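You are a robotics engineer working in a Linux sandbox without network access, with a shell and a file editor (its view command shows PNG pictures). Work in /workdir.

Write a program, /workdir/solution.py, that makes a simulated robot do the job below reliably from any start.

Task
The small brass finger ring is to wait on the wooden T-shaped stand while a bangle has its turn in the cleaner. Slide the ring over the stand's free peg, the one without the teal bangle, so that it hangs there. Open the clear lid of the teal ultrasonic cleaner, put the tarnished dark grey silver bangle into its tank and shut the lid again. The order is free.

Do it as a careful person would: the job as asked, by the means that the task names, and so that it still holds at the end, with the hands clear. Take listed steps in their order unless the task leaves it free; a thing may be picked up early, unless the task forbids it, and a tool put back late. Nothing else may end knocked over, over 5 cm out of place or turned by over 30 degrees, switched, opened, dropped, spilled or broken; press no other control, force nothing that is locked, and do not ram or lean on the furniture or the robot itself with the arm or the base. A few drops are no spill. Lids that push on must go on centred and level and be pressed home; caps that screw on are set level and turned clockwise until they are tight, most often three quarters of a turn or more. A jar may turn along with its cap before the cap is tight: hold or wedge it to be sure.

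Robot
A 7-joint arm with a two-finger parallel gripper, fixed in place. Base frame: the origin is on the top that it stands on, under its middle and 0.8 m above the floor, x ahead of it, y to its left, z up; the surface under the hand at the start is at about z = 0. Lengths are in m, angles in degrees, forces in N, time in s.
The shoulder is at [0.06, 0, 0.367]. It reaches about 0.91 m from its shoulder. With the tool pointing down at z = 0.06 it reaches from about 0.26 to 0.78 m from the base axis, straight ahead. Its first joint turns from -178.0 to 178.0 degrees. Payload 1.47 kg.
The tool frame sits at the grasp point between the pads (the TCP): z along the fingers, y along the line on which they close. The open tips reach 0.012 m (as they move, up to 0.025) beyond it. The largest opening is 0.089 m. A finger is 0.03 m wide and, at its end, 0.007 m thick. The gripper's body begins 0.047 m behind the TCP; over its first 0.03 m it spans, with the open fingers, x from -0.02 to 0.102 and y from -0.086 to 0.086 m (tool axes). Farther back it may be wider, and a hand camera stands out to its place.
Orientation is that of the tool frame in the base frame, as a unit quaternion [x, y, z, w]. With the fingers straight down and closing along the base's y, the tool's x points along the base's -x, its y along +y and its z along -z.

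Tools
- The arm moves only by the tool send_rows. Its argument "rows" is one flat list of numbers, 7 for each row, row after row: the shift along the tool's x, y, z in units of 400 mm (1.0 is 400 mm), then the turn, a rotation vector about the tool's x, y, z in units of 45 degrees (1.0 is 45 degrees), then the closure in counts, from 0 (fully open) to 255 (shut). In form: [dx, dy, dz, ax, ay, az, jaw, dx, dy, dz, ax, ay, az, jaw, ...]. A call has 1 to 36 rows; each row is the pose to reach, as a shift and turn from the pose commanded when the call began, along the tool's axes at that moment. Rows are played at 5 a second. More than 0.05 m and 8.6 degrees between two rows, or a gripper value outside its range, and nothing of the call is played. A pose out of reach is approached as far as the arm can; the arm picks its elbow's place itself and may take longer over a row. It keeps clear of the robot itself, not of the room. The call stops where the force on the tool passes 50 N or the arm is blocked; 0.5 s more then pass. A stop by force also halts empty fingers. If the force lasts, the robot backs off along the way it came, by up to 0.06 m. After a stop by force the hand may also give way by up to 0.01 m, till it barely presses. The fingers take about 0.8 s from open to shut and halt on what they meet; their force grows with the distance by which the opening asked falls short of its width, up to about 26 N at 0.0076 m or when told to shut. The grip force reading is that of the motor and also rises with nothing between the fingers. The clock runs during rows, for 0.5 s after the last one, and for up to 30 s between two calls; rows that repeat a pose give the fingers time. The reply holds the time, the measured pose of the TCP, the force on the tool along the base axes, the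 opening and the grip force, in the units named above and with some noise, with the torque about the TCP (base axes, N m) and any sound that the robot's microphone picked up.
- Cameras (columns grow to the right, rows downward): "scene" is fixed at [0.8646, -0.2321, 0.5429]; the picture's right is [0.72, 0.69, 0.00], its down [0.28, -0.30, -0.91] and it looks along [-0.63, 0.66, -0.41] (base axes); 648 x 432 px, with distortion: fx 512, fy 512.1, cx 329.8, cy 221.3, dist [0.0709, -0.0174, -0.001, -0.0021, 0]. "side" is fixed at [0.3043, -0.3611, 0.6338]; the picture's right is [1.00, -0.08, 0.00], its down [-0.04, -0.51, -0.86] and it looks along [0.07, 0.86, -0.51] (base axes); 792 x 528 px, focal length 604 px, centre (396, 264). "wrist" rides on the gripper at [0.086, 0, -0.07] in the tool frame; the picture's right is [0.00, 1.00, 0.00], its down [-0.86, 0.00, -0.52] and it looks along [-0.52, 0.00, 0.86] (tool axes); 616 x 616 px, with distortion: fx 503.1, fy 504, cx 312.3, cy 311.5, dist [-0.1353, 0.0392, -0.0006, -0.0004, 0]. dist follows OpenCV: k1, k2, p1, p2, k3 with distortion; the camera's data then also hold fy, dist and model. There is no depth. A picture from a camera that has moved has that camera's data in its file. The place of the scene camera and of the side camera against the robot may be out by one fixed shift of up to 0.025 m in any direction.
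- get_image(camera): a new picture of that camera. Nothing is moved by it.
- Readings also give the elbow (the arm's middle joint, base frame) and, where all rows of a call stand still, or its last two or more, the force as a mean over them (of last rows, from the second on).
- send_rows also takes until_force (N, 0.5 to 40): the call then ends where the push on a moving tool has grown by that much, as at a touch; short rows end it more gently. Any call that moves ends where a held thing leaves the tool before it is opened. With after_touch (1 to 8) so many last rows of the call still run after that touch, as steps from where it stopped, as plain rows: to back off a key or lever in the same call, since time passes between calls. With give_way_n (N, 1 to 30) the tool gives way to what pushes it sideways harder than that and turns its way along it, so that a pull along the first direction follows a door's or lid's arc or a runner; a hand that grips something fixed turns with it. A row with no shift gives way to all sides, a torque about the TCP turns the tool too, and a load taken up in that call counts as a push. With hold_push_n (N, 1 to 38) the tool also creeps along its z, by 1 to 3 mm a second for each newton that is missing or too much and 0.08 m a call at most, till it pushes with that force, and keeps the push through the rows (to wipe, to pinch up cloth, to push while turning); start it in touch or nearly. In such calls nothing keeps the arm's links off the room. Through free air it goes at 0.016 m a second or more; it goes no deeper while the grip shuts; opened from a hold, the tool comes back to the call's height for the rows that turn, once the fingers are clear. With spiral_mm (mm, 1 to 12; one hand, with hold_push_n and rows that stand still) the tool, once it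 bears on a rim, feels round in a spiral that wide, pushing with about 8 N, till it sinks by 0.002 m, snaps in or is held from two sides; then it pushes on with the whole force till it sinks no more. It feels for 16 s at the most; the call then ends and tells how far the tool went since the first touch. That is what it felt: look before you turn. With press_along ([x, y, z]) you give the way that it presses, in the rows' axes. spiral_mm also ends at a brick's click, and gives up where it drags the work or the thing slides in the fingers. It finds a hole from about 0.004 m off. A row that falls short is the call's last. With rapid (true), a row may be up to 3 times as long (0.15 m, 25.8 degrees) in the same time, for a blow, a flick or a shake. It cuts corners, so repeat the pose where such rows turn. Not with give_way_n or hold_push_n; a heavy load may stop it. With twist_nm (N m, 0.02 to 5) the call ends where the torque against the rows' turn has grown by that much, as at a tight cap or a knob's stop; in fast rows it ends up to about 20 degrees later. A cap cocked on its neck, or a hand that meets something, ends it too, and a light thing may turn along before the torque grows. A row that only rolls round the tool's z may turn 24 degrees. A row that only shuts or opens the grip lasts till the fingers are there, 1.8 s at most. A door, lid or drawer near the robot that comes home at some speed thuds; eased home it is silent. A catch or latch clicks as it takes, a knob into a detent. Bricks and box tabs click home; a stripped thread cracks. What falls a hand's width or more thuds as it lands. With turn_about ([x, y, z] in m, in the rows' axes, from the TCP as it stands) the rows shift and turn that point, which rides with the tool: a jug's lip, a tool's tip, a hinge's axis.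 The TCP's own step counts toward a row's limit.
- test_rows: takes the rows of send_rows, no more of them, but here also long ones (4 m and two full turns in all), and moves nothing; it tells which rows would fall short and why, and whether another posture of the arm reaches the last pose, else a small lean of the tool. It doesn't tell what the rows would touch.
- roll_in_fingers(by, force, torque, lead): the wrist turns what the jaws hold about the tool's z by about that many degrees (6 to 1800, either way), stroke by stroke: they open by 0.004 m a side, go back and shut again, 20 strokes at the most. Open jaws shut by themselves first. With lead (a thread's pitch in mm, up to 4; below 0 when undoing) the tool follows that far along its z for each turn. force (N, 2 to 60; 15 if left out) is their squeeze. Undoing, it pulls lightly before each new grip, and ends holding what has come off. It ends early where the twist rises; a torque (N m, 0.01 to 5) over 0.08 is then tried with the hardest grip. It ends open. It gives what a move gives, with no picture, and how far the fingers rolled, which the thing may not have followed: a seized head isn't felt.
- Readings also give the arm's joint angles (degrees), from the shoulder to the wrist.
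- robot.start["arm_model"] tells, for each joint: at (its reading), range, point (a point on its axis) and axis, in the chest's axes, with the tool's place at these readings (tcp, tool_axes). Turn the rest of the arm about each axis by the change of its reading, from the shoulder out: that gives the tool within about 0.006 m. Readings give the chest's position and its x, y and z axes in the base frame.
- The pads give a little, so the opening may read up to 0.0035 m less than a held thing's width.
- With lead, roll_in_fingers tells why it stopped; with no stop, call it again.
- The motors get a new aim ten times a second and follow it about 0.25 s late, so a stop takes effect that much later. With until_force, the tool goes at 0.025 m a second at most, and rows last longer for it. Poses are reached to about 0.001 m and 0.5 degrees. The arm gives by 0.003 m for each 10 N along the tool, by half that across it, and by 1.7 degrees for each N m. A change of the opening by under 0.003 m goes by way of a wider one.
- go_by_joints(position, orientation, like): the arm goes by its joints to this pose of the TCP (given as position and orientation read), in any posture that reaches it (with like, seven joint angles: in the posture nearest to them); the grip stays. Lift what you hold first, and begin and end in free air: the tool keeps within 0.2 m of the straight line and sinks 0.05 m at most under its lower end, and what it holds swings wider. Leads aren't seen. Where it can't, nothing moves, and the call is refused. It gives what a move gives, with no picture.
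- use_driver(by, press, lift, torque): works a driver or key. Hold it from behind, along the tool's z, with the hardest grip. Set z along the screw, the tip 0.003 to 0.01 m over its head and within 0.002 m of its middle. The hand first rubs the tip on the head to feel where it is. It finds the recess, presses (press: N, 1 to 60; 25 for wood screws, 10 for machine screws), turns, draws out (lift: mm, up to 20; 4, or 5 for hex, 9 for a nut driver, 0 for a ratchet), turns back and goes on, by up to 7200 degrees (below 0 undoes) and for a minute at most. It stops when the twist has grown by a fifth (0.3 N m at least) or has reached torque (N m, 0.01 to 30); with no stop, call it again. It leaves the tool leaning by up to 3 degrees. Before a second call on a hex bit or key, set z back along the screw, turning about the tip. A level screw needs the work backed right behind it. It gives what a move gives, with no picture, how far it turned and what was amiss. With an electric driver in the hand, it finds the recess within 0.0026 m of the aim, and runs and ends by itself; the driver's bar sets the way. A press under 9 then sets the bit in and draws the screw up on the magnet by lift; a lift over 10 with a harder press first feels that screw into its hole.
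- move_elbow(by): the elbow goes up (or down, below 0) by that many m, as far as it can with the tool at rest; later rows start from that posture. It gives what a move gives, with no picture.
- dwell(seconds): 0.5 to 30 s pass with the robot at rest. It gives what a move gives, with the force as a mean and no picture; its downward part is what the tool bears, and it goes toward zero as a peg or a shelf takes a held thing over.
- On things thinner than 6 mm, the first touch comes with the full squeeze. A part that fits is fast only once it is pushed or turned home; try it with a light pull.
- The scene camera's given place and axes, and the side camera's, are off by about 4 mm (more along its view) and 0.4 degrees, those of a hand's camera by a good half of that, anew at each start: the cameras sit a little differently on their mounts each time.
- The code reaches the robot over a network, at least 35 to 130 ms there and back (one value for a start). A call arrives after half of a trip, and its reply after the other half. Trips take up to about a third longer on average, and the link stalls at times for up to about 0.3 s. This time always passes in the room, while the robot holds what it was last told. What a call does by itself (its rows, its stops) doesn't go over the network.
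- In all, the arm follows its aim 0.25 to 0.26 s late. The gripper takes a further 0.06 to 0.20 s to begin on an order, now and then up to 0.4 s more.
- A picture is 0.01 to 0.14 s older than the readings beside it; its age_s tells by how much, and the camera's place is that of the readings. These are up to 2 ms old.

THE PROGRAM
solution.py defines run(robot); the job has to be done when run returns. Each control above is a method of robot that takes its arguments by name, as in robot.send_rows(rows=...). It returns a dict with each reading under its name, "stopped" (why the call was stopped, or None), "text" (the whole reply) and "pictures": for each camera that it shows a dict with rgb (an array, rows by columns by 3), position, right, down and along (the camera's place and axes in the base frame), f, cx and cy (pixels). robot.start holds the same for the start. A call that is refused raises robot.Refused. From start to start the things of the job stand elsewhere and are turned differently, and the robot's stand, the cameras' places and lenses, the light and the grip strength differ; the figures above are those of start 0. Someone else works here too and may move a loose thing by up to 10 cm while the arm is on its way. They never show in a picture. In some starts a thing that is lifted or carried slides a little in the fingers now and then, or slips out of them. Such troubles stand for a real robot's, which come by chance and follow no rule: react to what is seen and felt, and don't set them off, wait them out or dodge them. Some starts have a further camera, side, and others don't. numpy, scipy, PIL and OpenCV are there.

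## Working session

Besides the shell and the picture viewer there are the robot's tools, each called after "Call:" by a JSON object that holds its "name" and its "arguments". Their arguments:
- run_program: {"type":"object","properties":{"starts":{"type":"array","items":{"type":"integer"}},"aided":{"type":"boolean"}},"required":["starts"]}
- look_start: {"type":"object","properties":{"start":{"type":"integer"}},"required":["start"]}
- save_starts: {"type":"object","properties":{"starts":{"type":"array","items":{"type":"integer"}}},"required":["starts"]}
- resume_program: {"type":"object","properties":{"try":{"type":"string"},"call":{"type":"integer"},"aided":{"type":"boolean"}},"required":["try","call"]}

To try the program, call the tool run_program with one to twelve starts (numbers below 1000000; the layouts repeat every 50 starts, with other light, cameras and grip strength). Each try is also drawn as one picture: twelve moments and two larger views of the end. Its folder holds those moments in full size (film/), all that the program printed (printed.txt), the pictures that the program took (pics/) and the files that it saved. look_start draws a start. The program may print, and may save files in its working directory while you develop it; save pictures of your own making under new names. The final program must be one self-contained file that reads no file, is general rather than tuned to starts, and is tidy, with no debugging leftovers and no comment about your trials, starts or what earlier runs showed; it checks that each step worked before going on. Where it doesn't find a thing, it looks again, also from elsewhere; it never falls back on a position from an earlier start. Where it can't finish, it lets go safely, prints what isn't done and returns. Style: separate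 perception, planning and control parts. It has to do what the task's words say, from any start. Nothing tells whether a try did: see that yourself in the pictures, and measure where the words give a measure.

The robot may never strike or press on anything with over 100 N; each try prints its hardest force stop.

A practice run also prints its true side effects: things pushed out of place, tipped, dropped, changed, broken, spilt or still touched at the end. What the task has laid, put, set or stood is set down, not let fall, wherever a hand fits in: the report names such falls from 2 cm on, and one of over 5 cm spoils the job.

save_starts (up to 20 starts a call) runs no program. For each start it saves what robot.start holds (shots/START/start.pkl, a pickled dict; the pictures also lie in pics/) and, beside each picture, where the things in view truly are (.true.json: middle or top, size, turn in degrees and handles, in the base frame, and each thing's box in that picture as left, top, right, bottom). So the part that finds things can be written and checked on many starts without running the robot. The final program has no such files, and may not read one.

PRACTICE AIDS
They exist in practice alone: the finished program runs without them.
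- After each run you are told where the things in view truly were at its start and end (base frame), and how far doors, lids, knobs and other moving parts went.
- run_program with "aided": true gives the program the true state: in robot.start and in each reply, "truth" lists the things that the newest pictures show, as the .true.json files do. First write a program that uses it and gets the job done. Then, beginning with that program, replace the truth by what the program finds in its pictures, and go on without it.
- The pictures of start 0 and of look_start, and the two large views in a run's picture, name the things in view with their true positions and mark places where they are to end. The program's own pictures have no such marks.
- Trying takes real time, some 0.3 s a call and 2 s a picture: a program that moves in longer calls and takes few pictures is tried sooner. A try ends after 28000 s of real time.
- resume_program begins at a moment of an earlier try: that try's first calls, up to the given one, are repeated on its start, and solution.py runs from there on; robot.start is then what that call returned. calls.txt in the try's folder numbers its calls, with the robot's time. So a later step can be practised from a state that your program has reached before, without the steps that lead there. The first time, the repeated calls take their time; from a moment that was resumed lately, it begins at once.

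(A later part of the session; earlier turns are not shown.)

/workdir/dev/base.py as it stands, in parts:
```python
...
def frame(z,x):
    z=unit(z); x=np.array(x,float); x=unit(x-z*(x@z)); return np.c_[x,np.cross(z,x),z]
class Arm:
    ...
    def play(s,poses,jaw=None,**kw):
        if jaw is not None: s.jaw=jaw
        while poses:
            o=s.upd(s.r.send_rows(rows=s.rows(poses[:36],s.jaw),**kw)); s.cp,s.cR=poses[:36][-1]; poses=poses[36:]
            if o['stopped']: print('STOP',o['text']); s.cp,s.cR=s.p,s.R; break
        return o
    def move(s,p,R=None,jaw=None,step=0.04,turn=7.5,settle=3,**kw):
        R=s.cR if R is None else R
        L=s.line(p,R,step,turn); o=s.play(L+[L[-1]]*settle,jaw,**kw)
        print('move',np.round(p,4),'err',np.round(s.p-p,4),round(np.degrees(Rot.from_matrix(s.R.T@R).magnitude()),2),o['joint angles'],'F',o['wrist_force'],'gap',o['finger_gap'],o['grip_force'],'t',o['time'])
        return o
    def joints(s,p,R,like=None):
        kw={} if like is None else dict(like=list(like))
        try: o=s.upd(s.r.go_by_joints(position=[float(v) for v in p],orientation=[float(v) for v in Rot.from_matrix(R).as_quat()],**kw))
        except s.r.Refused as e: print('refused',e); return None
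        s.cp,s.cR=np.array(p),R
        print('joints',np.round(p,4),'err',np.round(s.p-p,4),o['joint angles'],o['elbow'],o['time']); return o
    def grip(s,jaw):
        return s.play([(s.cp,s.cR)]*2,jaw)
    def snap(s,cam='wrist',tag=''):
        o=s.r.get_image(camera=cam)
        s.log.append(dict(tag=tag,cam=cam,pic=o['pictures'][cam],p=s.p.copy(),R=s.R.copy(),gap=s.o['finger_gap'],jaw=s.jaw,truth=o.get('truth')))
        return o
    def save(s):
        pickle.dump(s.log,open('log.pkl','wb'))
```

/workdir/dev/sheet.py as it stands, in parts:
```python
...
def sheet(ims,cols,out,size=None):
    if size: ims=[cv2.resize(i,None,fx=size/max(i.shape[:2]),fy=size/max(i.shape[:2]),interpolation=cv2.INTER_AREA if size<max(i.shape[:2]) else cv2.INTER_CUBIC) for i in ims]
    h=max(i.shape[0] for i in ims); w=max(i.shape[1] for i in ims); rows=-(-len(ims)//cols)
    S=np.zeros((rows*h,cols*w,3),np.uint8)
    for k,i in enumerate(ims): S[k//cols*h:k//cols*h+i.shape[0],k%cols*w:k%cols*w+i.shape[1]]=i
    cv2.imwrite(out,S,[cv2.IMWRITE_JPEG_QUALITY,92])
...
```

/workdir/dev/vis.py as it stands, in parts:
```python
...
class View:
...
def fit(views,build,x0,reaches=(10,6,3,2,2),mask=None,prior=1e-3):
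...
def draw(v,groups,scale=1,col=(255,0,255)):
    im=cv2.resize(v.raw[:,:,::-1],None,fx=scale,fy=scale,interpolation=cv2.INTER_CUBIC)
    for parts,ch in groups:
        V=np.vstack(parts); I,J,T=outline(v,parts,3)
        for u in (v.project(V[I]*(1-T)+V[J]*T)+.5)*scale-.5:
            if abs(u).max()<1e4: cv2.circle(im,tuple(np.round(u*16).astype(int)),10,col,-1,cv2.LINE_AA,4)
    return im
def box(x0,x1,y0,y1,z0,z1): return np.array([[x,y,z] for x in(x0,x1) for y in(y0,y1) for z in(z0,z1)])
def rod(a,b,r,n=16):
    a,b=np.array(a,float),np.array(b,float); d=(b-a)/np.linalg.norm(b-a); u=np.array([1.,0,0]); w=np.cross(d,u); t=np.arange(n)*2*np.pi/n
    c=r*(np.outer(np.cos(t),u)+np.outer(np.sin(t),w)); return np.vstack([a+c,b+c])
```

View /workdir/v/a.jpg

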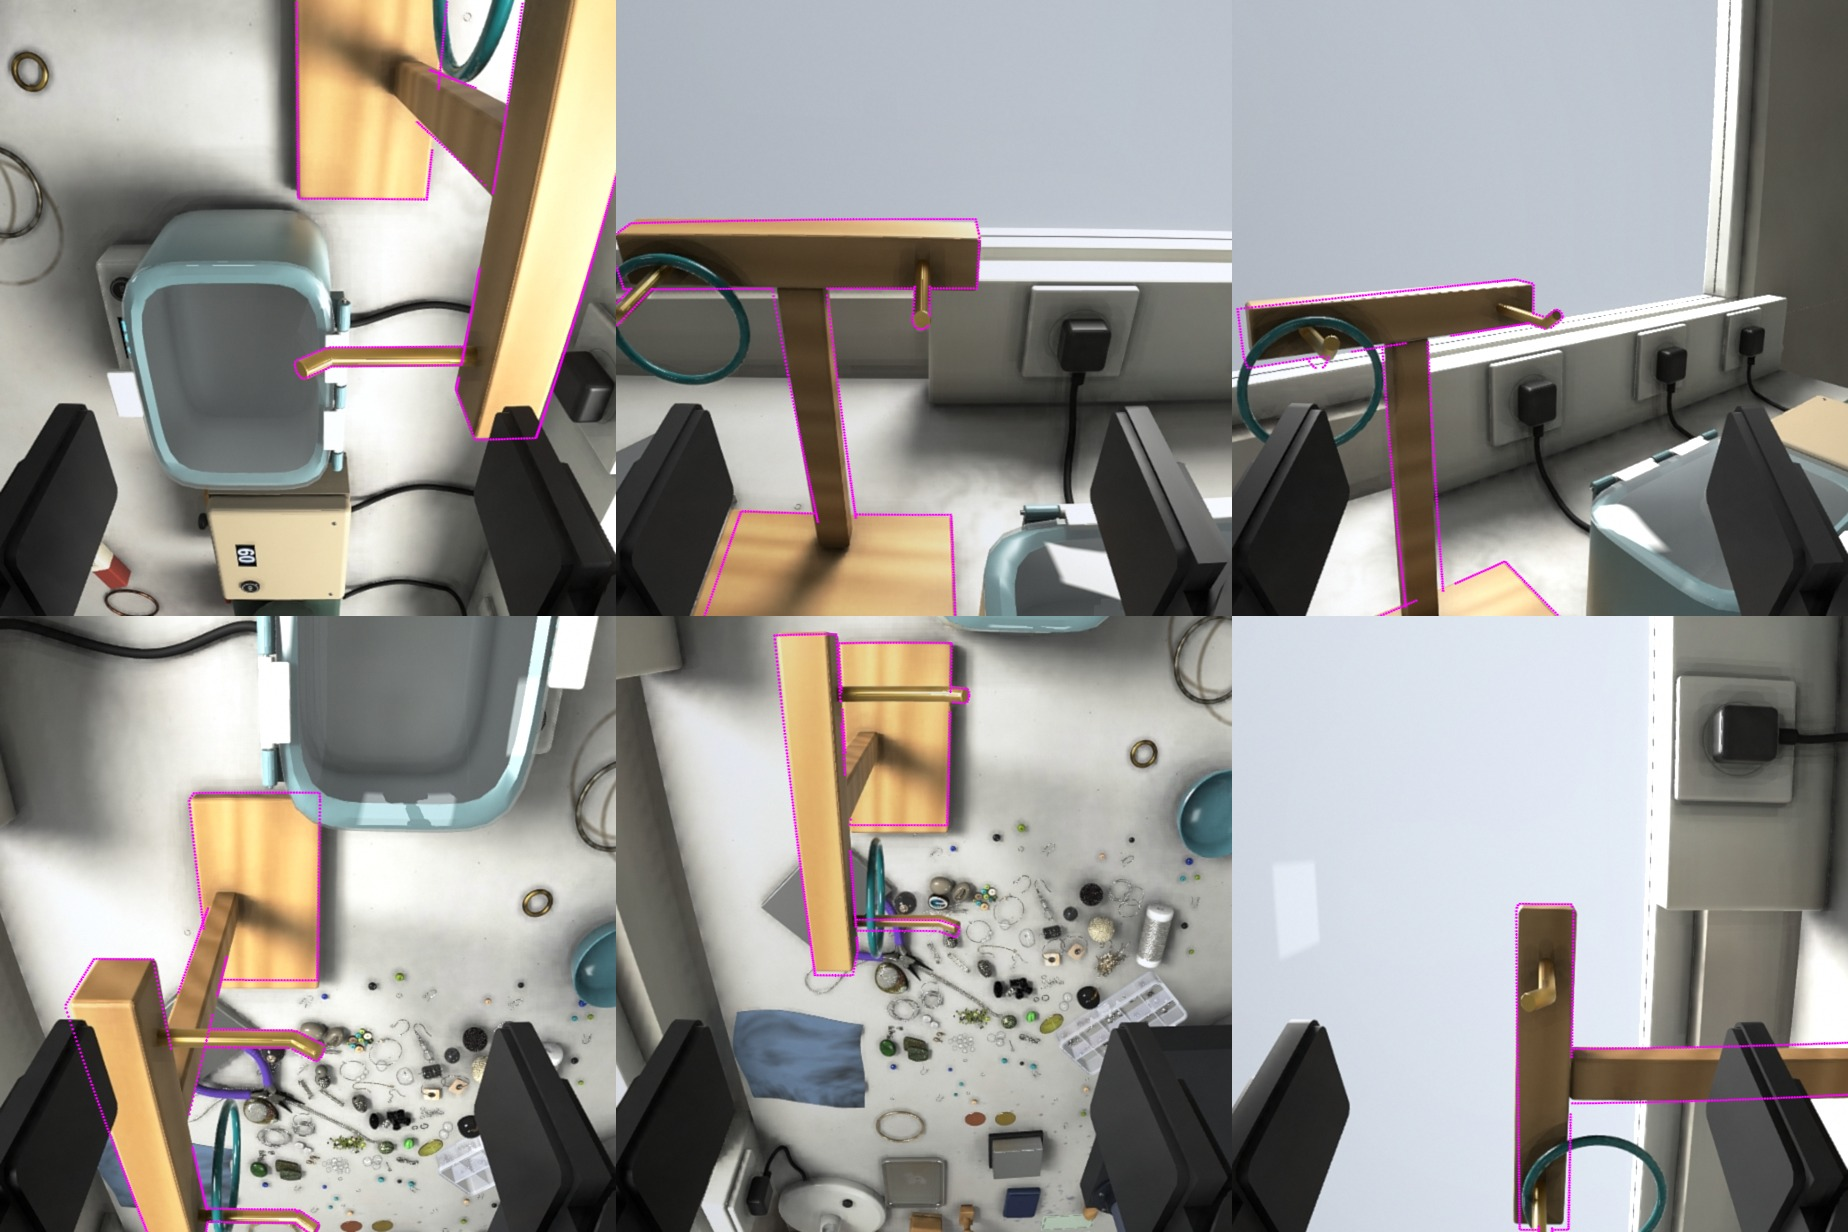

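```bash
cd /workdir; cat > dev/m_stand.py <<'E'
import sys,pickle; sys.path.insert(0,'dev')
from vis import *; from sheet import sheet
mt=np.load('dev/mount0.npy')
A=pickle.load(open('runs/003_start0/log.pkl','rb'));B=pickle.load(open('runs/004_start0/log.pkl','rb'))
views=[View(l['pic'],mt) for l in [A[6],A[7],A[11],A[12],A[15],B[10],B[11],B[12],B[15],B[16],B[17],B[18]]]
names='bx cx rx ry rz bw by0 by1 bh cw cy0 cy1 cz0 cz1 pw py0 py1 px pz ky kz ty tz r'.split()
x0=[0.390,0.395,0,0.002,0,0.075,0.3975,0.4825,0.014,0.075,0.455,0.473,0.202,0.224,0.009,0.455,0.471,0.052,0.213,0.411,0.213,0.402,0.219,0.003]
def build(x):
    bx,cx,rx,ry,rz,bw,by0,by1,bh,cw,cy0,cy1,cz0,cz1,pw,py0,py1,px,pz,ky,kz,ty,tz,r=x
    P=[box(cx-cw,cx+cw,cy0,cy1,cz0,cz1),box(cx-pw,cx+pw,py0,py1,bh,cz0)]
    for s in(-1,1): P+=[rod([cx+s*px,cy0,pz],[cx+s*px,ky,kz],r),rod([cx+s*px,ky,kz],[cx+s*px,ty,tz],r)]
    c=np.array([cx,0.46,0.213]);R=Rot.from_rotvec([0,ry*10,rz*10]).as_matrix()
    P=[(p-c)@R.T+c for p in P]+[box(bx-bw,bx+bw,by0,by1,0,bh)]
    return [(P,'warm')]
mask=lambda uv:~((uv[:,1]>395)&((uv[:,0]<125)|(uv[:,0]>468)))
x,r=fit(views,build,x0,(10,6,4,3,2,2),mask)
print(dict(zip(names,np.round(x*1000,1).tolist())),len(r),np.median(abs(r)))
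ims=[draw(views[k],build(x)) for k in (3,4,7)]
views=[View(l['pic'],mt) for l in [A[4],A[5],A[7],A[8],A[9],A[10],B[11],B[13],B[14],B[15],B[18],B[19]]]
names='cx cy a b e z tw ty0 ty1 tz0 tz1 dw dy0 dy1 dz0 dz1'.split()
x0=[0.56,0.36,0.074,0.05,0.0045,0.092,0.018,0.280,0.297,0.093,0.097,0.018,0.272,0.288,0.034,0.034]
def build(x):
    cx,cy,a,b,e,z,tw,ty0,ty1,tz0,tz1,dw,dy0,dy1,dz0,dz1=x
    t=(np.arange(64)+.5)*2*np.pi/64; c,s=np.cos(t),np.sin(t); k=2/(e*1000)
    rim=np.c_[cx+a*np.sign(c)*abs(c)**k,cy+b*np.sign(s)*abs(s)**k,z+0*t]
    disp=np.array([[cx+s*dw,y,z] for s in(-1,1) for y,z in((dy0,dz0),(dy1,dz1))])
    return [([rim],'grey'),([box(cx-tw,cx+tw,ty0,ty1,tz0,tz1)],'light'),([disp],'dark')]
x,r=fit(views[:-2],build,x0,(8,6,4,3,2,2),mask)
print(dict(zip(names,np.round(x*1000,1).tolist())),len(r),np.median(abs(r)))
ims+=[draw(views[k],build(x)) for k in (3,5,7,8,10,11)]
sheet(ims,3,'v/a.jpg')
E
python dev/m_stand.py
```

```text
{'bx': 389.2, 'cx': 394.6, 'rx': 0.0, 'ry': 2.5, 'rz': 0.2, 'bw': 74.4, 'by0': 398.9, 'by1': 482.2, 'bh': 16.9, 'cw': 74.3, 'cy0': 454.1, 'cy1': 473.1, 'cz0': 202.5, 'cz1': 225.7, 'pw': 9.5, 'py0': 456.2, 'py1': 470.8, 'px': 52.0, 'pz': 214.1, 'ky': 410.8, 'kz': 214.2, 'ty': 402.5, 'tz': 220.2, 'r': 2.8} 3951 0.46383113226537737
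{'cx': 559.2, 'cy': 360.2, 'a': 73.9, 'b': 51.0, 'e': 4.8, 'z': 92.4, 'tw': 17.7, 'ty0': 284.4, 'ty1': 301.1, 'tz0': 94.1, 'tz1': 97.3, 'dw': 17.8, 'dy0': 271.3, 'dy1': 289.1, 'dz0': 34.9, 'dz1': 34.8} 2269 0.2758430022378631
```

View /workdir/v/a.jpg

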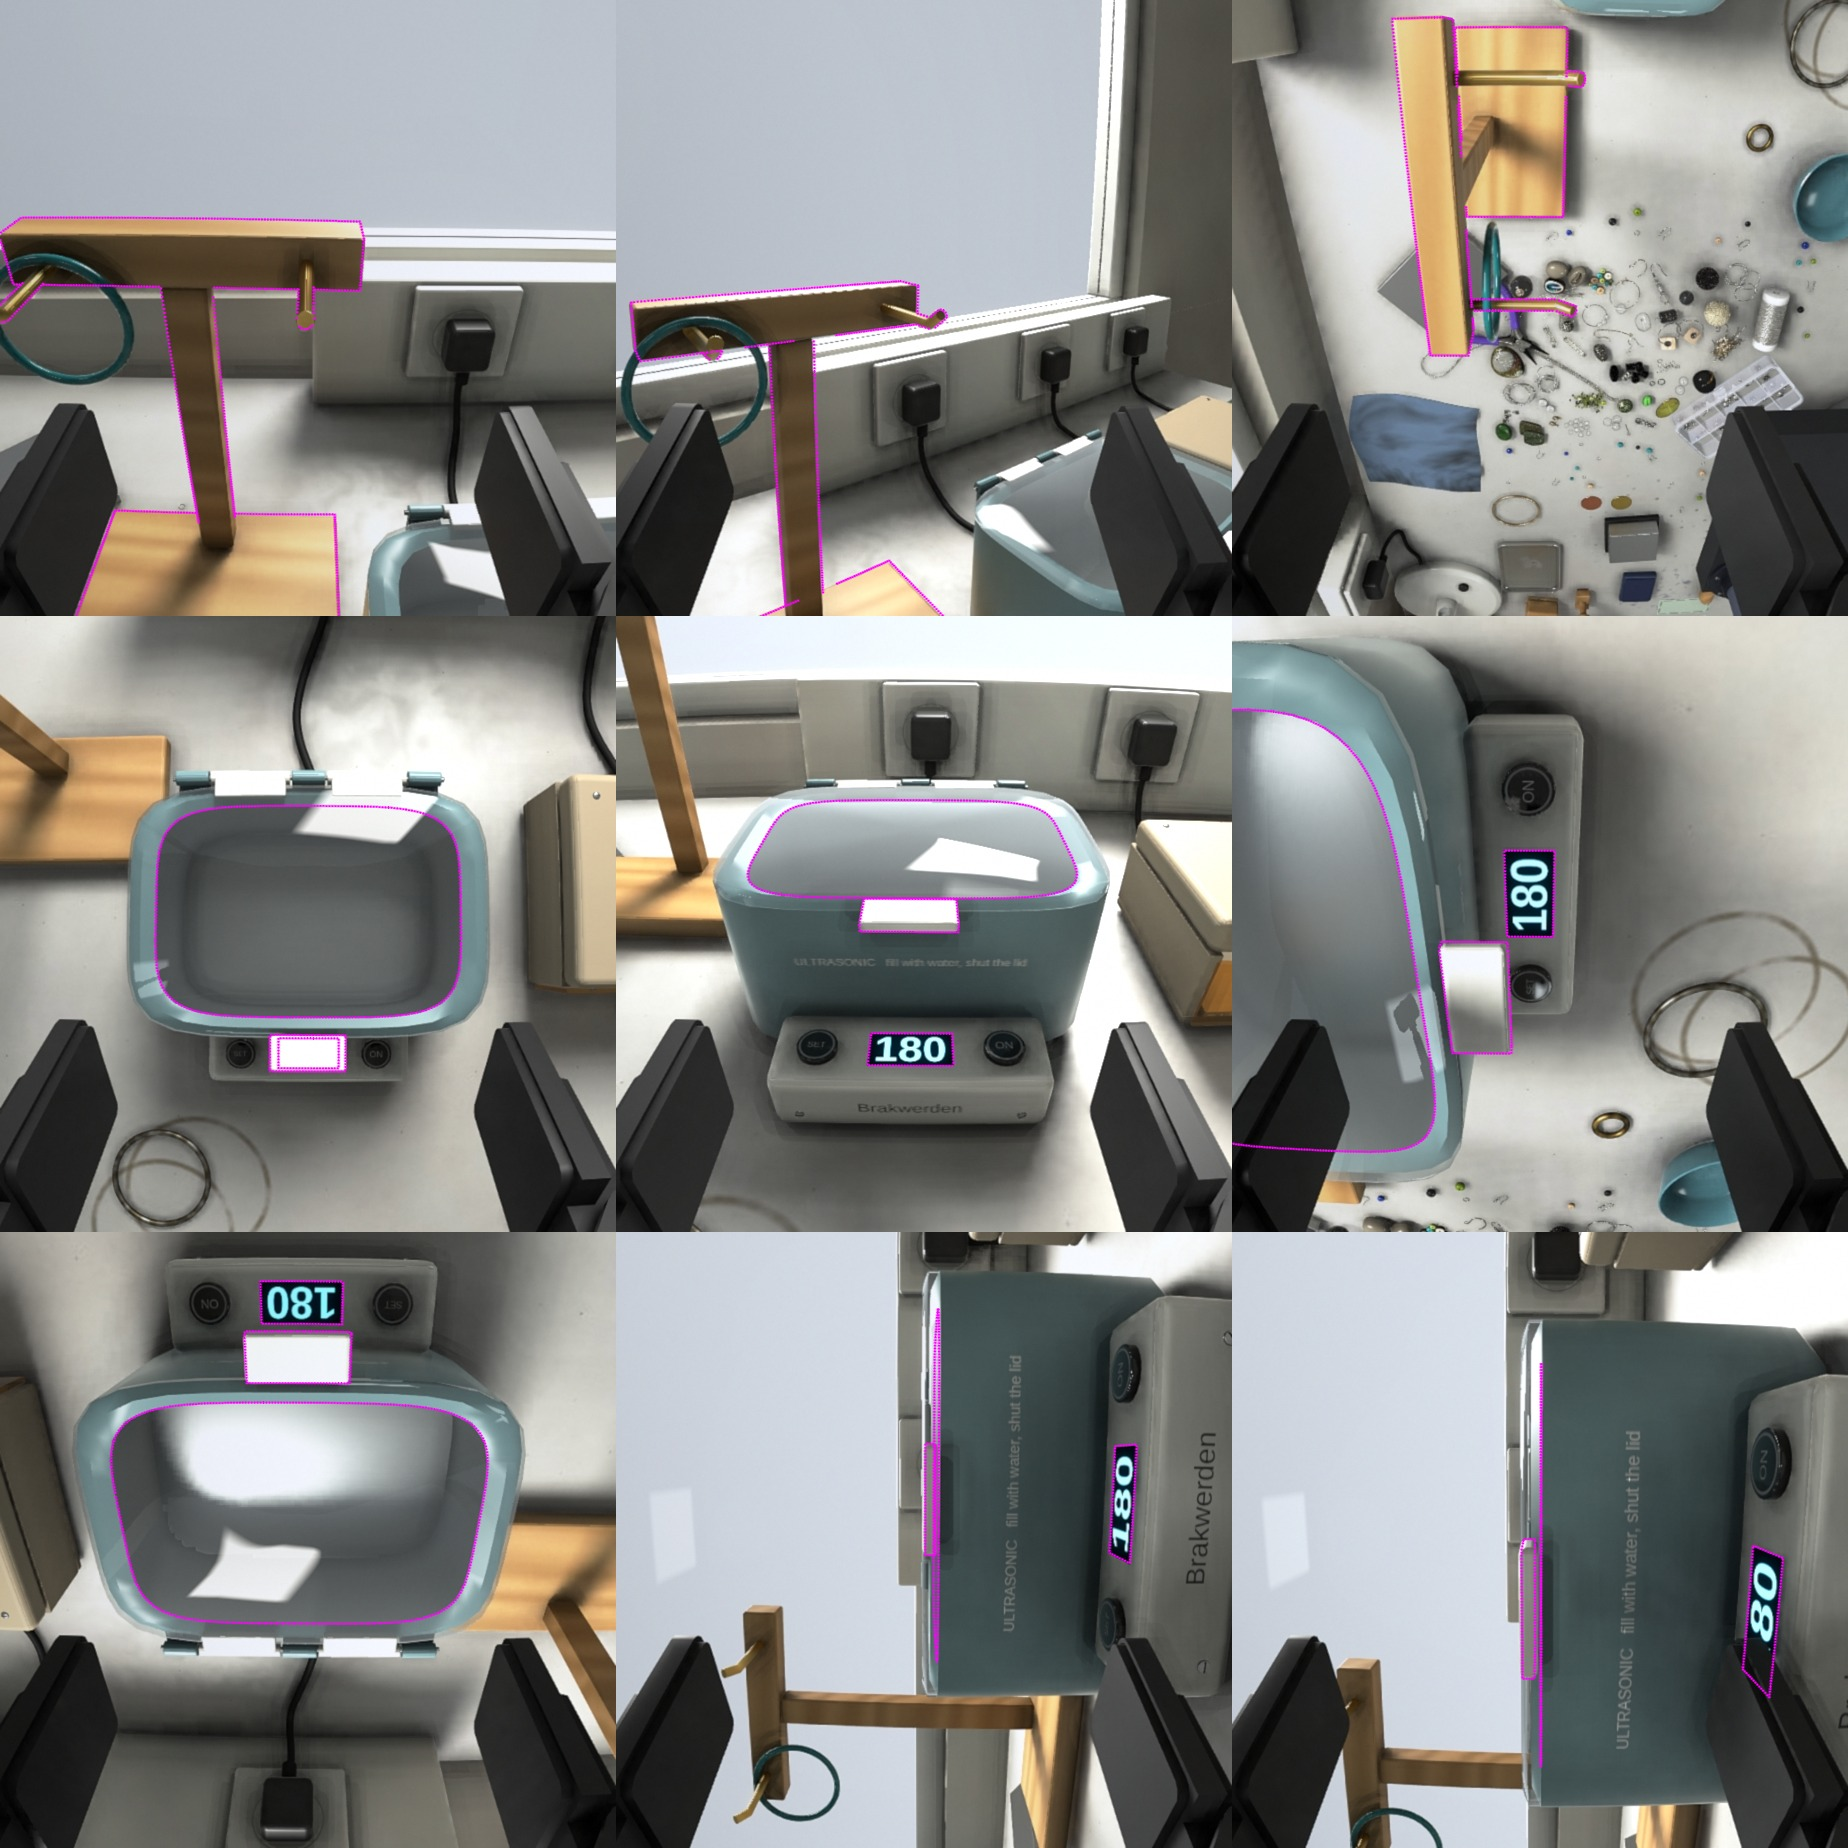

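```bash
cd /workdir; cat > dev/m_finger.py <<'E'
import sys,pickle; sys.path.insert(0,'dev')
from vis import *; from sheet import sheet
mt=np.load('dev/mount0.npy'); mt=(mt+np.load('dev/mount1.npy'))/2
A=pickle.load(open('runs/003_start0/log.pkl','rb'));B=pickle.load(open('runs/004_start0/log.pkl','rb'))
CR=Rot.from_matrix(np.array([[0,1,0],[-0.856,0,-0.517],[-0.517,0,0.856]]).T).as_matrix()
def tv(l):
    p=dict(l['pic']); p.update(position=np.array([0.086,0,-0.07]),right=CR[:,0],down=CR[:,1],along=CR[:,2]); return View(p,mt)
def slab(w,y0,y1,z0,z1,r):
    t=np.radians([0,22.5,45,67.5,90]); xs=w-r+r*np.cos(t); zs=z1-r+r*np.sin(t)
    xz=[(s*x,z) for s in(-1,1) for x,z in list(zip(xs,zs))+[(w,z0)]]
    return np.array([(x,y,z) for x,z in xz for y in(y0,y1)])
names='dx dy pw py pz pr fw fy0 fy1 fz fr bw by bz'.split()
x0=[0,0,0.015,0,-0.001,0.003,0.016,0.002,0.007,0,0.003,0.016,0.012,-0.012]
def builder(gap):
  def build(x):
    dx,dy,pw,py,pz,pr,fw,fy0,fy1,fz,fr,bw,by,bz=x
    tip=np.sqrt(0.055**2-((gap-0.018)/2)**2)-0.0299
    P=[slab(pw,py,0.003,-0.038,pz,pr),slab(fw,fy0,fy1,-0.039,fz,fr),slab(bw,0.004,by,-0.045,bz,0.001)]
    return [([(p+[0,gap/2,tip])*[1,s,1]+[dx,dy,0] for p in P for s in(-1,1)],'dark')]
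  return build
mask=lambda uv:uv[:,1]<585
ims=[]
for ls in ([A[0],A[1],A[3],B[17],B[7]],[A[20]],[A[24]]):
    views=[tv(l) for l in ls]; b=builder(ls[0]['gap'])
    x,r=fit(views,b,x0,(10,6,4,3,2,2),mask,prior=1e-4)
    print(ls[0]['gap'],dict(zip(names,np.round(x*1000,2).tolist())),len(r),np.median(abs(r)))
    if len(ls)>1: x0=x
    for v in views[:2]:
        v.raw=(255*(v.raw/255)**.6).astype(np.uint8); ims.append(draw(v,b(x0),3)[1150:])
sheet(ims[1:],1,'v/a.jpg')
E
python dev/m_finger.py
```

```text
0.0886 {'dx': -0.08, 'dy': -0.0, 'pw': 14.77, 'py': 0.36, 'pz': -0.95, 'pr': 3.01, 'fw': 16.15, 'fy0': 2.04, 'fy1': 7.16, 'fz': -0.26, 'fr': 3.47, 'bw': 15.82, 'by': 12.1, 'bz': -13.64} 744 0.08407685396236872
0.068 {'dx': -0.09, 'dy': -0.0, 'pw': 14.61, 'py': 0.07, 'pz': -0.87, 'pr': 2.91, 'fw': 16.12, 'fy0': 1.8, 'fy1': 7.02, 'fz': -0.21, 'fr': 3.56, 'bw': 16.11, 'by': 12.21, 'bz': -13.64} 165 0.05384456214919212
0.026 {'dx': 1.2, 'dy': 0.05, 'pw': 14.36, 'py': -0.15, 'pz': -2.17, 'pr': 2.89, 'fw': 15.61, 'fy0': 1.83, 'fy1': 6.79, 'fz': -1.14, 'fr': 3.75, 'bw': 8.42, 'by': 13.43, 'bz': -12.62} 243 0.07129177566279188
```

View /workdir/v/a.jpg

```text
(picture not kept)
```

```bash
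cd /workdir && cat > dev/e3.py <<'E'
def jaw(g): return float(np.clip(255*(1-g/0.0889),0,255))
def tip(g): return np.sqrt(0.055**2-((g-0.018)/2)**2)-0.0299
def truth(a,name,cam='side'):
    o=a.snap(cam,name)
    for t in o['truth']:
        if t['name']==name: print('   TRUTH',{k:v for k,v in t.items() if k in('name','centre','now','tilt','yaw')})
def run(robot):
    a=Arm(robot)
    hinge=np.array([0.56,0.424,0.095]); X=np.array([1.,0,0])
    def lid(th,rho,beta,n=0):
        th,beta=np.radians([th,beta]); r=np.array([0,-np.cos(th),np.sin(th)]); nn=np.array([0,np.sin(th),np.cos(th)])
        R=frame(-r*np.cos(beta)+X*np.sin(beta),X)
        return hinge+r*(rho+0.016*abs(np.sin(beta)))+nn*n-R[:,2]*0.025,R
    p,R=lid(0,0.17,10)
    a.joints(p+[0,0,0.12],R,[0,30,0,130,90,85,-80])
    a.move(p,R,jaw(0.022))
    a.move(*lid(0,0.145,10),step=0.005)
    a.snap(tag='before lid')
    a.move(*lid(0,0.129,10),step=0.003)
    a.grip(jaw(0.012)); print(a.o['finger_gap'])
    a.snap(tag='at lid')
    def arc(t0,t1):
        n=int(abs(t1-t0)/2)
        L=[lid(t,np.interp(t,[8,24],[0.129,0.118]),np.interp(t,[20,90],[10,25])) for t in np.linspace(t0,t1,n+1)[1:]]
        o=a.play(L+[L[-1]]*2); print(t1,o['text'].replace('\n','; ')[:330],np.round(a.p-a.cp,4)); truth(a,"cleaner's lid",'scene')
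    for t0,t1 in((0,10),(10,30),(30,60),(60,80),(80,90),(90,98)): arc(t0,t1)
    a.snap(tag='open')
    a.grip(jaw(0.025)); truth(a,"cleaner's lid")
    a.move(*lid(98,0.17,25),step=0.01); truth(a,"cleaner's lid")
    a.move(a.cp+[-0.05,-0.15,0.05])
    F=frame([0,0,-1],[0,-1,0])
    a.joints([0.461,0.187,0.2],F,[25,10,0,120,0,50,115]); truth(a,"cleaner's lid")
    a.move([0.461,0.187,0.04],F,jaw(0.083)); a.snap(tag='bangle')
    z=tip(0.067)+0.0005
    a.move([0.461,0.187,z],F,step=0.004)
    a.grip(jaw(0.058)); print(a.o['text'].replace('\n','; ')[:330]); a.snap(tag='bangle held')
    a.move([0.461,0.187,0.14],step=0.02); truth(a,'grimy silver bangle'); a.snap(tag='bangle held')
    a.move([0.56,0.36,0.14],step=0.02); a.snap(tag='over tank')
    a.move([0.56,0.36,0.07],step=0.01); a.snap(tag='in tank'); a.snap('side')
    a.move([0.56,0.36,0.045],step=0.003,until_force=4); print(a.o['text'].replace('\n','; ')[:330]); truth(a,'grimy silver bangle','wrist')
    a.move(a.p+[0,0,0.002]);a.grip(jaw(0.076));print(a.o['text'].replace('\n','; ')[:330])
    a.move([0.56,0.36,0.16],step=0.01); truth(a,'grimy silver bangle','wrist')
    a.move([0.56,0.33,0.32])
    p,R=lid(98,0.19,25); a.joints(p+[0,-0.1,0.02],R,[35,20,0,90,20,70,20]); a.move(p,R,jaw(0.025))
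    a.move(*lid(100,0.15,25),step=0.01);a.move(*lid(100,0.118,25),step=0.005); a.grip(jaw(0.012))
    for t0,t1 in((100,80),(80,30),(30,8),(8,0)): arc(t0,t1)
    a.grip(jaw(0.022)); a.move(*lid(0,0.19,10),step=0.01); truth(a,"cleaner's lid")
    a.move(a.cp+[0,0,0.15])
    G=frame([0,0,-1],[0.7,0.7,0])
    a.joints([0.384,0.232,0.25],G,[35,0,0,140,0,40,-10])
    a.move([0.384,0.232,0.045],G,jaw(0.04)); a.snap(tag='ring')
    a.move([0.384,0.232,0.020],G,step=0.002,until_force=3); print(a.o['text'].replace('\n','; ')[:330])
    z=a.p[2]+tip(0.024)-tip(0.04)+0.0007
    a.move([0.384,0.232,z]); a.grip(jaw(0.015)); print(a.o['text'].replace('\n','; ')[:330]); a.snap(tag='ring held')
    a.move([0.384,0.232,0.1],step=0.02); truth(a,'grimy brass ring','wrist')
    H=frame([0,1,0],[0,0,1])
    a.move([0.43,0.25,0.2]); a.move([0.447,0.30,0.22],H); truth(a,'grimy brass ring','wrist')
    for y,z in((0.35,0.219),(0.365,0.219)):
        a.move([0.447,y,z],step=0.004); truth(a,'grimy brass ring','wrist')
    e=a.p-a.cp
    for y,z in((0.378,0.2185),(0.388,0.213),(0.410,0.213),(0.410,0.210)):
        a.move(np.array([0.447,y,z])-e,step=0.002); truth(a,'grimy brass ring','wrist')
    a.grip(jaw(0.04)); truth(a,'grimy brass ring','wrist')
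    a.move([0.447,0.33,0.215],step=0.01); truth(a,'grimy brass ring','wrist')
    a.save()
E
cat dev/base.py dev/e3.py > solution.py
```

```text
(no output)
```

Call:
{"name": "run_program", "arguments": {"starts": [0], "aided": true}}

```text
start 0: the program ran to its end; ended at 128 s after 92 calls; force stops 0; side effects: none; picture: runs/005_start0/film.png
truly, at the start (base frame, m): grimy brass ring middle [0.384, 0.232, 0.002], turned 72.0 degrees; right peg of the stand top [0.447, 0.43, 0.215], turned 0.0 degrees; cleaner's lid middle [0.56, 0.358, 0.095], turned to -0.0 degrees (shut 0.0, open 100.0); grimy silver bangle middle [0.461, 0.187, 0.002], turned -96.0 degrees; cleaner's tank top [0.56, 0.36, 0.035], turned 0.0 degrees; enamelled bangle middle [0.343, 0.444, 0.191], turned 0.0 degrees; findings dish middle [0.34, 0.16, 0.014], turned 0.0 degrees; ear wire middle [0.411, 0.125, 0.001], turned 64.0 degrees
truly, at the end (base frame, m): grimy brass ring middle [0.386, 0.23, 0.002], turned 73.0 degrees; right peg of the stand top [0.447, 0.43, 0.215], turned 0.0 degrees; cleaner's lid middle [0.56, 0.358, 0.095], turned to -0.0 degrees (shut 0.0, open 100.0); grimy silver bangle middle [0.56, 0.361, 0.038], turned -97.0 degrees; enamelled bangle middle [0.343, 0.444, 0.191], turned 0.0 degrees; display stand middle [0.393, 0.44, 0.114], turned 0.0 degrees; cleaner's time key middle [0.52, 0.28, 0.035], slid to -0.0 (shut 0.0, open 0.002); ultrasonic cleaner middle [0.56, 0.341, 0.046], turned 0.0 degrees; cleaner's start key middle [0.6, 0.28, 0.035], slid to -0.0 (shut 0.0, open 0.002); findings dish middle [0.34, 0.16, 0.014], turned 0.0 degrees; whole cowrie shell middle [0.259, 0.403, 0.005], turned -89.0 degrees; ultrasonic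 cleaner cord middle [0.562, 0.519, 0.011]; amber resin bead middle [0.244, 0.436, 0.012], turned 0.0 degrees; ultrasonic cleaner plug middle [0.57, 0.598, 0.08], turned 0.0 degrees; spiral bead middle [0.211, 0.394, 0.006], turned -3.0 degrees; quartz nugget bead middle [0.201, 0.315, 0.005], turned 0.0 degrees
truly, parts that move: cleaner's lid turns from 0 (shut) to 100 (open) degrees: -0 at the start, -0 to 98.6 on the way, -0 at the end; cleaner's time key slides from 0 (shut) to 2 (open) mm: -0 at the start, -0 to -0 on the way, -0 at the end; cleaner's start key slides from 0 (shut) to 2 (open) mm: -0 at the start, -0 to -0 on the way, -0 at the end; UV lamp's start key slides from 0 (shut) to 2 (open) mm: -0 at the start, -0 to -0 on the way, -0 at the end; UV lamp's drawer slides from 0 (shut) to 85 (open) mm: 0 at the start, 0 to 0 on the way, 0 at the end; threaded glass bead turns from -152 (shut) to 168 (open) degrees: -0 at the start, -0 to -0 on the way, -0 at the end; pliers handle turns from 0 (shut) to 26 (open) degrees: -0 at the start, -0 to -0 on the way, -0 at the end
ped in row 3: the held thing left the tool; the commanded pose is now the measured one
move [0.384 0.232 0.1  ] err [ 0.0013  0.0006 -0.0539] 0.26 [33.8, 25.2, 1.3, 142.2, -2.1, 12.3, -8.1] F [-0.3, 0.5, 0.3] gap 0.015 0.1 t 101.3
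   TRUTH {'name': 'grimy brass ring', 'centre': [0.386, 0.23, 0.002], 'yaw': 73.0, 'tilt': 0}
move [0.43 0.25 0.2 ] err [-0.0008 -0.0031 -0.0013] 0.26 [30.8, 6.3, 2.9, 132.7, -0.3, 41.0, -11.2] F [0.4, 0.4, 0.1] gap 0.015 0.0 t 103.6
move [0.447 0.3   0.22 ] err [-0.0009 -0.001  -0.0021] 0.19 [7.7, 30.0, 0.4, 132.7, 97.5, 87.4, -162.7] F [-0.5, 0.1, 0.1] gap 0.015 0.0 t 107.6
   TRUTH {'name': 'grimy brass ring', 'centre': [0.386, 0.23, 0.002], 'yaw': 73.0, 'tilt': 0}
move [0.447 0.35  0.219] err [-0.0027 -0.0007 -0.0025] 0.28 [13.4, 31.1, 2.5, 130.7, 104.2, 84.0, -162.6] F [-0.5, -0.1, 0.0] gap 0.015 0.0 t 111.4
   TRUTH {'name': 'grimy brass ring', 'centre': [0.386, 0.23, 0.002], 'yaw': 73.0, 'tilt': 0}
move [0.447 0.365 0.219] err [-0.0024 -0.0007 -0.0032] 0.19 [14.5, 31.8, 3.6, 129.7, 106.0, 82.7, -162.6] F [-0.2, 0.3, 0.2] gap 0.015 0.1 t 113.5
   TRUTH {'name': 'grimy brass ring', 'centre': [0.386, 0.23, 0.002], 'yaw': 73.0, 'tilt': 0}
move [0.4494 0.3787 0.2217] err [-0.0013  0.     -0.0015] 0.19 [15.5, 31.8, 4.5, 128.4, 107.4, 81.3, -161.7] F [0.3, 0.9, 0.8] gap 0.015 0.0 t 116.3
   TRUTH {'name': 'grimy brass ring', 'centre': [0.386, 0.23, 0.002], 'yaw': 73.0, 'tilt': 0}
move [0.4494 0.3887 0.2162] err [-0.0023 -0.0004 -0.002 ] 0.19 [16.3, 33.2, 5.2, 127.4, 108.5, 80.7, -162.4] F [0.0, 0.2, -0.2] gap 0.015 0.1 t 118.7
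   TRUTH {'name': 'grimy brass ring', 'centre': [0.386, 0.23, 0.002], 'yaw': 73.0, 'tilt': 0}
move [0.4494 0.4107 0.2162] err [-0.002  -0.0005 -0.0024] 0.16 [17.9, 34.2, 6.6, 125.4, 110.8, 78.7, -162.2] F [0.3, 0.8, -0.1] gap 0.015 0.0 t 122.2
   TRUTH {'name': 'grimy brass ring', 'centre': [0.386, 0.23, 0.002], 'yaw': 73.0, 'tilt': 0}
move [0.4494 0.4107 0.2132] err [-0.0015 -0.0003 -0.0021] 0.28 [18.0, 34.8, 6.5, 125.1, 110.8, 78.8, -162.4] F [0.6, -1.0, -1.1] gap 0.015 0.1 t 123.8
   TRUTH {'name': 'grimy brass ring', 'centre': [0.386, 0.23, 0.002], 'yaw': 73.0, 'tilt': 0}
   TRUTH {'name': 'grimy brass ring', 'centre': [0.386, 0.23, 0.002], 'yaw': 73.0, 'tilt': 0}
move [0.447 0.33  0.215] err [-0.0021 -0.0003 -0.0028] 0.19 [11.2, 31.5, 1.7, 131.3, 101.7, 85.4, -163.2] F [-0.3, -0.7, 0.2] gap 0.0405 0.1 t 128.3
   TRUTH {'name': 'grimy brass ring', 'centre': [0.386, 0.23, 0.002], 'yaw': 73.0, 'tilt': 0}
```

```bash
cd /workdir; sed -e 's/orientation[^;]*; //; s/joint angles.*//; s/torque[^;]*; //' runs/005_start0/printed.txt | head -92 | cut -c1-230; python -c "
import pickle
L=pickle.load(open('runs/005_start0/log.pkl','rb'));print([(k,l['tag'][:9]) for k,l in enumerate(L)])"
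```

```text
joints [0.5557 0.2266 0.215 ] err [ 0.0003 -0.      0.0002] [-12.1, 37.7, 11.5, 119.5, 93.4, 80.9, -67.1] [0.2792, -0.035, 0.5683] 3.0
move [0.5557 0.2266 0.095 ] err [-0.0022  0.003  -0.0015] 0.21 [-10.7, 58.0, 10.1, 108.5, 92.3, 80.5, -76.4] F [-0.3, 1.0, 0.5] gap 0.022 0.0 t 4.8
move [0.5557 0.2516 0.095 ] err [ 0.0001  0.0009 -0.0009] 0.21 [-9.1, 58.4, 11.6, 107.9, 94.4, 78.7, -76.6] F [-0.4, 0.1, -0.8] gap 0.022 0.1 t 7.0
move [0.5557 0.2676 0.095 ] err [0.0004 0.0012 0.0002] 0.21 [-7.9, 58.5, 12.7, 107.7, 95.8, 77.3, -76.8] F [0.6, 0.0, -0.1] gap 0.022 0.1 t 9.4
0.0115
10 time: 12.6; position: [0.5549, 0.2716, 0.1213]; wrist_force: [0.1, -0.3, 0.7]; mean force: [0.37, -0.15, -0.22]; finger_gap: 0.0115; grip_force: 0.2; 
   TRUTH {'name': "cleaner's lid", 'centre': [0.56, 0.359, 0.105], 'now': 8.3}
30 time: 15.6; position: [0.5541, 0.2979, 0.1693]; wrist_force: [-0.4, -0.2, 0.9]; mean force: [0.03, -0.4, -0.44]; finger_gap: 0.0115; grip_force: 0.2; 
   TRUTH {'name': "cleaner's lid", 'centre': [0.56, 0.367, 0.127], 'now': 29.2}
60 time: 19.7; position: [0.5517, 0.35, 0.2227]; wrist_force: [0.6, 0.1, 0.4]; mean force: [-0.16, -0.18, -0.06]; finger_gap: 0.0115; grip_force: 0.1; 
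   TRUTH {'name': "cleaner's lid", 'centre': [0.56, 0.389, 0.151], 'now': 58.5}
80 time: 22.7; position: [0.5501, 0.397, 0.2401]; wrist_force: [-0.7, 0.1, -0.4]; mean force: [-0.52, -0.16, -0.03]; finger_gap: 0.0115; grip_force: 0.0; 
   TRUTH {'name': "cleaner's lid", 'centre': [0.56, 0.41, 0.16], 'now': 78.2}
90 time: 24.7; position: [0.5489, 0.4243, 0.2427]; wrist_force: [0.4, 0.1, 0.3]; mean force: [0.22, -0.22, -0.28]; finger_gap: 0.0115; grip_force: 0.1; 
   TRUTH {'name': "cleaner's lid", 'centre': [0.56, 0.423, 0.161], 'now': 89.0}
98 time: 26.6; position: [0.5484, 0.4447, 0.2401]; wrist_force: [-0.1, 0.2, -0.8]; mean force: [0.15, 0.24, -0.12]; finger_gap: 0.0115; grip_force: 0.0; 
   TRUTH {'name': "cleaner's lid", 'centre': [0.56, 0.432, 0.161], 'now': 97.1}
   TRUTH {'name': "cleaner's lid", 'centre': [0.56, 0.432, 0.161], 'now': 97.1}
move [0.5494 0.4518 0.2925] err [0.0002 0.0002 0.0014] 0.24 [76.1, 37.1, -36.1, 84.2, -3.2, 52.4, 48.0] F [-0.9, 0.1, 0.5] gap 0.0243 0.0 t 30.5
   TRUTH {'name': "cleaner's lid", 'centre': [0.56, 0.432, 0.161], 'now': 97.1}
move [0.4994 0.3018 0.3425] err [ 0.0007 -0.0002  0.0008] 0.13 [86.6, 3.1, -45.6, 117.5, -26.4, 48.8, 55.1] F [0.5, -0.2, -0.2] gap 0.0243 0.0 t 32.8
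joints [0.461 0.187 0.2  ] err [0.     0.0006 0.    ] [32.7, 6.1, -7.6, 132.6, 1.2, 41.5, 114.4] [0.132, 0.0401, 0.6527] 34.7
   TRUTH {'name': "cleaner's lid", 'centre': [0.56, 0.432, 0.161], 'now': 97.1}
move [0.461 0.187 0.04 ] err [ 0.0024 -0.0018  0.0026] 0.14 [29.9, 30.3, -4.3, 132.6, 7.6, 17.3, 109.0] F [0.5, -0.4, -0.5] gap 0.0834 0.0 t 36.7
move [0.461  0.187  0.0198] err [ 0.001  -0.0004 -0.0005] 0.14 [29.5, 34.4, -3.4, 131.5, 8.4, 14.3, 108.7] F [-1.0, 0.0, 0.5] gap 0.0834 0.0 t 39.2
time: 40.5; position: [0.462, 0.1867, 0.0196]; wrist_force: [-0.3, 0.5, 0.5]; mean force: [-0.04, -0.22, 0.02]; finger_gap: 0.0674; grip_force: 22.3; 
move [0.461 0.187 0.14 ] err [ 0.0006  0.0007 -0.0015] 0.14 [33.4, 14.4, -8.2, 134.5, 4.2, 31.3, 112.1] F [-0.2, -0.4, 0.1] gap 0.0674 21.9 t 43.2
   TRUTH {'name': 'grimy silver bangle', 'centre': [0.462, 0.188, 0.121], 'yaw': -96.0, 'tilt': 1}
move [0.56 0.36 0.14] err [-0.0015 -0.0013 -0.0001] 0.14 [39.9, 40.6, -5.2, 91.1, 4.6, 48.5, 123.0] F [0.0, 0.8, -0.6] gap 0.0674 22.4 t 46.5
move [0.56 0.36 0.07] err [ 0.0005 -0.001  -0.0007] 0.14 [39.5, 48.8, -4.7, 89.8, 5.5, 41.6, 122.4] F [0.3, -0.2, -0.6] gap 0.0674 21.7 t 49.3
STOP time: 51.5
position: [0.5603, 0.3605, 0.0558]
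orientation: [-0.707, 0.708, 0.0, 0.001]
wrist_force: [-0.4, -0.1, 0.5]
torque: [-0.04, -0.03, -0.05]
finger_gap: 0.0674
grip_force: 21.5

elbow: [0.2632, 0.1627, 0.5132]
joints allow a turn about the tool's z of: [70.0, -330.0]
chest position: [-0.0001, 0.0001, 0.367]
chest axes: [[1.0, 0.0, 0.0], [0.0, 1.0, 0.0], [0.0, 0.0, 1.0]]
stopped in row 7: the force on the tool changed by as much as was asked; the commanded pose now lies on the row's line, as far along as the tool got
move [0.56  0.36  0.045] err [0.0003 0.0005 0.0108] 0.14 [39.6, 50.6, -4.7, 89.1, 5.7, 40.5, 122.4] F [-0.4, -0.1, 0.5] gap 0.0674 21.5 t 51.5
time: 51.5; position: [0.5603, 0.3605, 0.0558]; wrist_force: [-0.4, -0.1, 0.5]; finger_gap: 0.0674; grip_force: 21.5; 
   TRUTH {'name': 'grimy silver bangle', 'centre': [0.56, 0.361, 0.038], 'yaw': -96.0, 'tilt': 1}
move [0.5603 0.3605 0.0578] err [-0.0001  0.     -0.0003] 0.0 [39.6, 50.3, -4.7, 89.2, 5.7, 40.6, 122.4] F [0.2, 0.8, -0.7] gap 0.0674 21.1 t 53.0
time: 54.1; position: [0.5602, 0.3605, 0.0575]; wrist_force: [0.2, -0.8, 0.0]; mean force: [-0.21, -0.04, -0.17]; finger_gap: 0.0756; grip_force: 0.0; 
move [0.56 0.36 0.16] err [ 0.     -0.0018  0.0003] 0.0 [40.4, 38.9, -6.0, 90.4, 5.0, 51.0, 122.7] F [-0.3, -0.3, 0.5] gap 0.0756 0.1 t 57.5
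   TRUTH {'name': 'grimy silver bangle', 'centre': [0.56, 0.361, 0.038], 'yaw': -97.0, 'tilt': 0}
move [0.56 0.33 0.32] err [-0.0008  0.0001 -0.0021] 0.0 [39.3, 25.8, -7.5, 84.3, 3.6, 70.1, 121.4] F [-0.3, -0.3, -0.1] gap 0.0756 0.1 t 59.8
joints [0.5494 0.3545 0.3323] err [-0.0004  0.0004  0.0001] [73.5, 19.0, -35.0, 102.1, -15.1, 48.8, 48.1] [0.1298, 0.1212, 0.6327] 61.9
move [0.5494 0.4545 0.3123] err [-0.0004 -0.0011  0.0003] 0.1 [71.3, 34.7, -29.4, 82.0, -8.8, 55.7, 50.5] F [-0.7, 0.0, 0.4] gap 0.0253 0.1 t 63.7
move [0.5494 0.4552 0.2717] err [-0.0002 -0.0011 -0.0003] 0.23 [71.2, 38.3, -29.0, 82.9, -9.5, 53.2, 52.0] F [0.2, -0.1, -0.4] gap 0.0253 0.0 t 65.9
move [0.5494 0.4496 0.2402] err [ 0.0012 -0.0001  0.0002] 0.23 [70.8, 39.9, -28.6, 85.7, -9.6, 49.0, 53.1] F [0.4, 0.0, 0.0] gap 0.0253 0.1 t 68.4
80 time: 72.5; position: [0.5505, 0.3988, 0.2405]; wrist_force: [-0.3, -0.2, 0.3]; mean force: [0.07, -0.03, 0.12]; finger_gap: 0.0123; grip_force: 0.0; 
   TRUTH {'name': "cleaner's lid", 'centre': [0.56, 0.414, 0.16], 'now': 81.4}
30 time: 78.6; position: [0.5557, 0.2967, 0.1684]; wrist_force: [0.0, -0.5, -0.3]; mean force: [-0.03, -0.1, -0.4]; finger_gap: 0.0123; grip_force: 0.3; 
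   TRUTH {'name': "cleaner's lid", 'centre': [0.56, 0.366, 0.127], 'now': 28.4}
8 time: 81.8; position: [0.5559, 0.2686, 0.1173]; wrist_force: [1.0, 0.1, 0.6]; mean force: [-0.26, 0.04, -0.69]; finger_gap: 0.0123; grip_force: 0.3; 
   TRUTH {'name': "cleaner's lid", 'centre': [0.56, 0.359, 0.103], 'now': 6.5}
0 time: 83.7; position: [0.5553, 0.2672, 0.0945]; wrist_force: [0.6, -0.2, -0.5]; mean force: [0.19, -0.38, -0.21]; finger_gap: 0.0123; grip_force: 0.1; 
   TRUTH {'name': "cleaner's lid", 'centre': [0.56, 0.358, 0.095], 'now': -0.0}
move [0.5557 0.2066 0.095 ] err [-0.0006 -0.0008 -0.0007] 0.39 [-30.1, 62.9, 27.9, 108.4, 77.6, 67.4, -74.3] F [-0.4, 0.0, 0.7] gap 0.0225 0.0 t 87.5
   TRUTH {'name': "cleaner's lid", 'centre': [0.56, 0.358, 0.095], 'now': -0.0}
move [0.5557 0.2066 0.245 ] err [ 0.0005 -0.0023 -0.0021] 0.12 [-36.3, 38.7, 35.3, 121.4, 83.1, 69.9, -64.0] F [0.1, -0.1, -1.0] gap 0.0225 0.1 t 89.5
joints [0.384 0.232 0.25 ] err [0.0004 0.0001 0.    ] [34.5, -7.5, 1.1, 138.8, 0.3, 48.6, -9.8] [0.0707, 0.0071, 0.6656] 91.9
move [0.384 0.232 0.045] err [0.0003 0.0005 0.0012] 0.16 [34.1, 25.1, 1.2, 142.2, -1.7, 12.5, -8.3] F [0.2, -0.4, 0.4] gap 0.0405 0.2 t 94.2
STOP time: 97.5
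position: [0.3848, 0.232, 0.0243]
orientation: [0.924, 0.383, 0.0, -0.001]
wrist_force: [0.3, -0.2, 0.4]
torque: [0.03, 0.0, -0.01]
finger_gap: 0.0405
grip_force: 0.0

elbow: [0.2182, 0.1108, 0.597]
joints allow a turn about the tool's z of: [230.0, -220.0]
chest position: [-0.0001, 0.0001, 0.367]
chest axes: [[1.0, 0.0, 0.0], [0.0, 1.0, 0.0], [0.0, 0.0, 1.0]]
stopped in row 13: the force on the tool changed by as much as was asked; the commanded pose now lies on the row's line, as far along as the tool got
move [0.384 0.232 0.02 ] err [0.0008 0.     0.0043] 0.12 [34.3, 29.5, 0.9, 141.0, -2.0, 9.3, -8.1] F [0.3, -0.2, 0.4] gap 0.0405 0.0 t 97.5
time: 97.5; position: [0.3848, 0.232, 0.0243]; wrist_force: [0.3, -0.2, 0.4]; finger_gap: 0.0405; grip_force: 0.0; 
move [0.384 0.232 0.026] err [-0.001   0.      0.0001] 0.0 [34.3, 29.1, 0.9, 141.4, -2.0, 9.4, -8.0] F [0.8, -0.7, -0.8] gap 0.0405 0.1 t 98.9
time: 100.2; position: [0.3831, 0.2333, 0.0294]; wrist_force: [-2.2, 0.1, 7.4]; mean force: [-1.69, 0.08, 4.91]; finger_gap: 0.0171; grip_force: 5.8; 
STOP time: 101.3
position: [0.3853, 0.2326, 0.0461]
orientation: [0.924, 0.383, 0.002, -0.002]
wrist_force: [-0.3, 0.5, 0.3]
torque: [-0.05, 0.03, 0.03]
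finger_gap: 0.015
grip_force: 0.1
[(0, 'before li'), (1, 'at lid'), (2, "cleaner's"), (3, "cleaner's"), (4, "cleaner's"), (5, "cleaner's"), (6, "cleaner's"), (7, "cleaner's"), (8, 'open'), (9, "cleaner's"), (10, "cleaner's"), (11, "cleaner's"), (12, 'bangle'), (13, 'bangle he'), (14, 'grimy sil'), (15, 'bangle he'), (16, 'over tank'), (17, 'in tank'), (18, ''), (19, 'grimy sil'), (20, 'grimy sil'), (21, "cleaner's"), (22, "cleaner's"), (23, "cleaner's"), (24, "cleaner's"), (25, "cleaner's"), (26, 'ring'), (27, 'ring held'), (28, 'grimy bra'), (29, 'grimy bra'), (30, 'grimy bra'), (31, 'grimy bra'), (32, 'grimy bra'), (33, 'grimy bra'), (34, 'grimy bra'), (35, 'grimy bra'), (36, 'grimy bra'), (37, 'grimy bra')]
```

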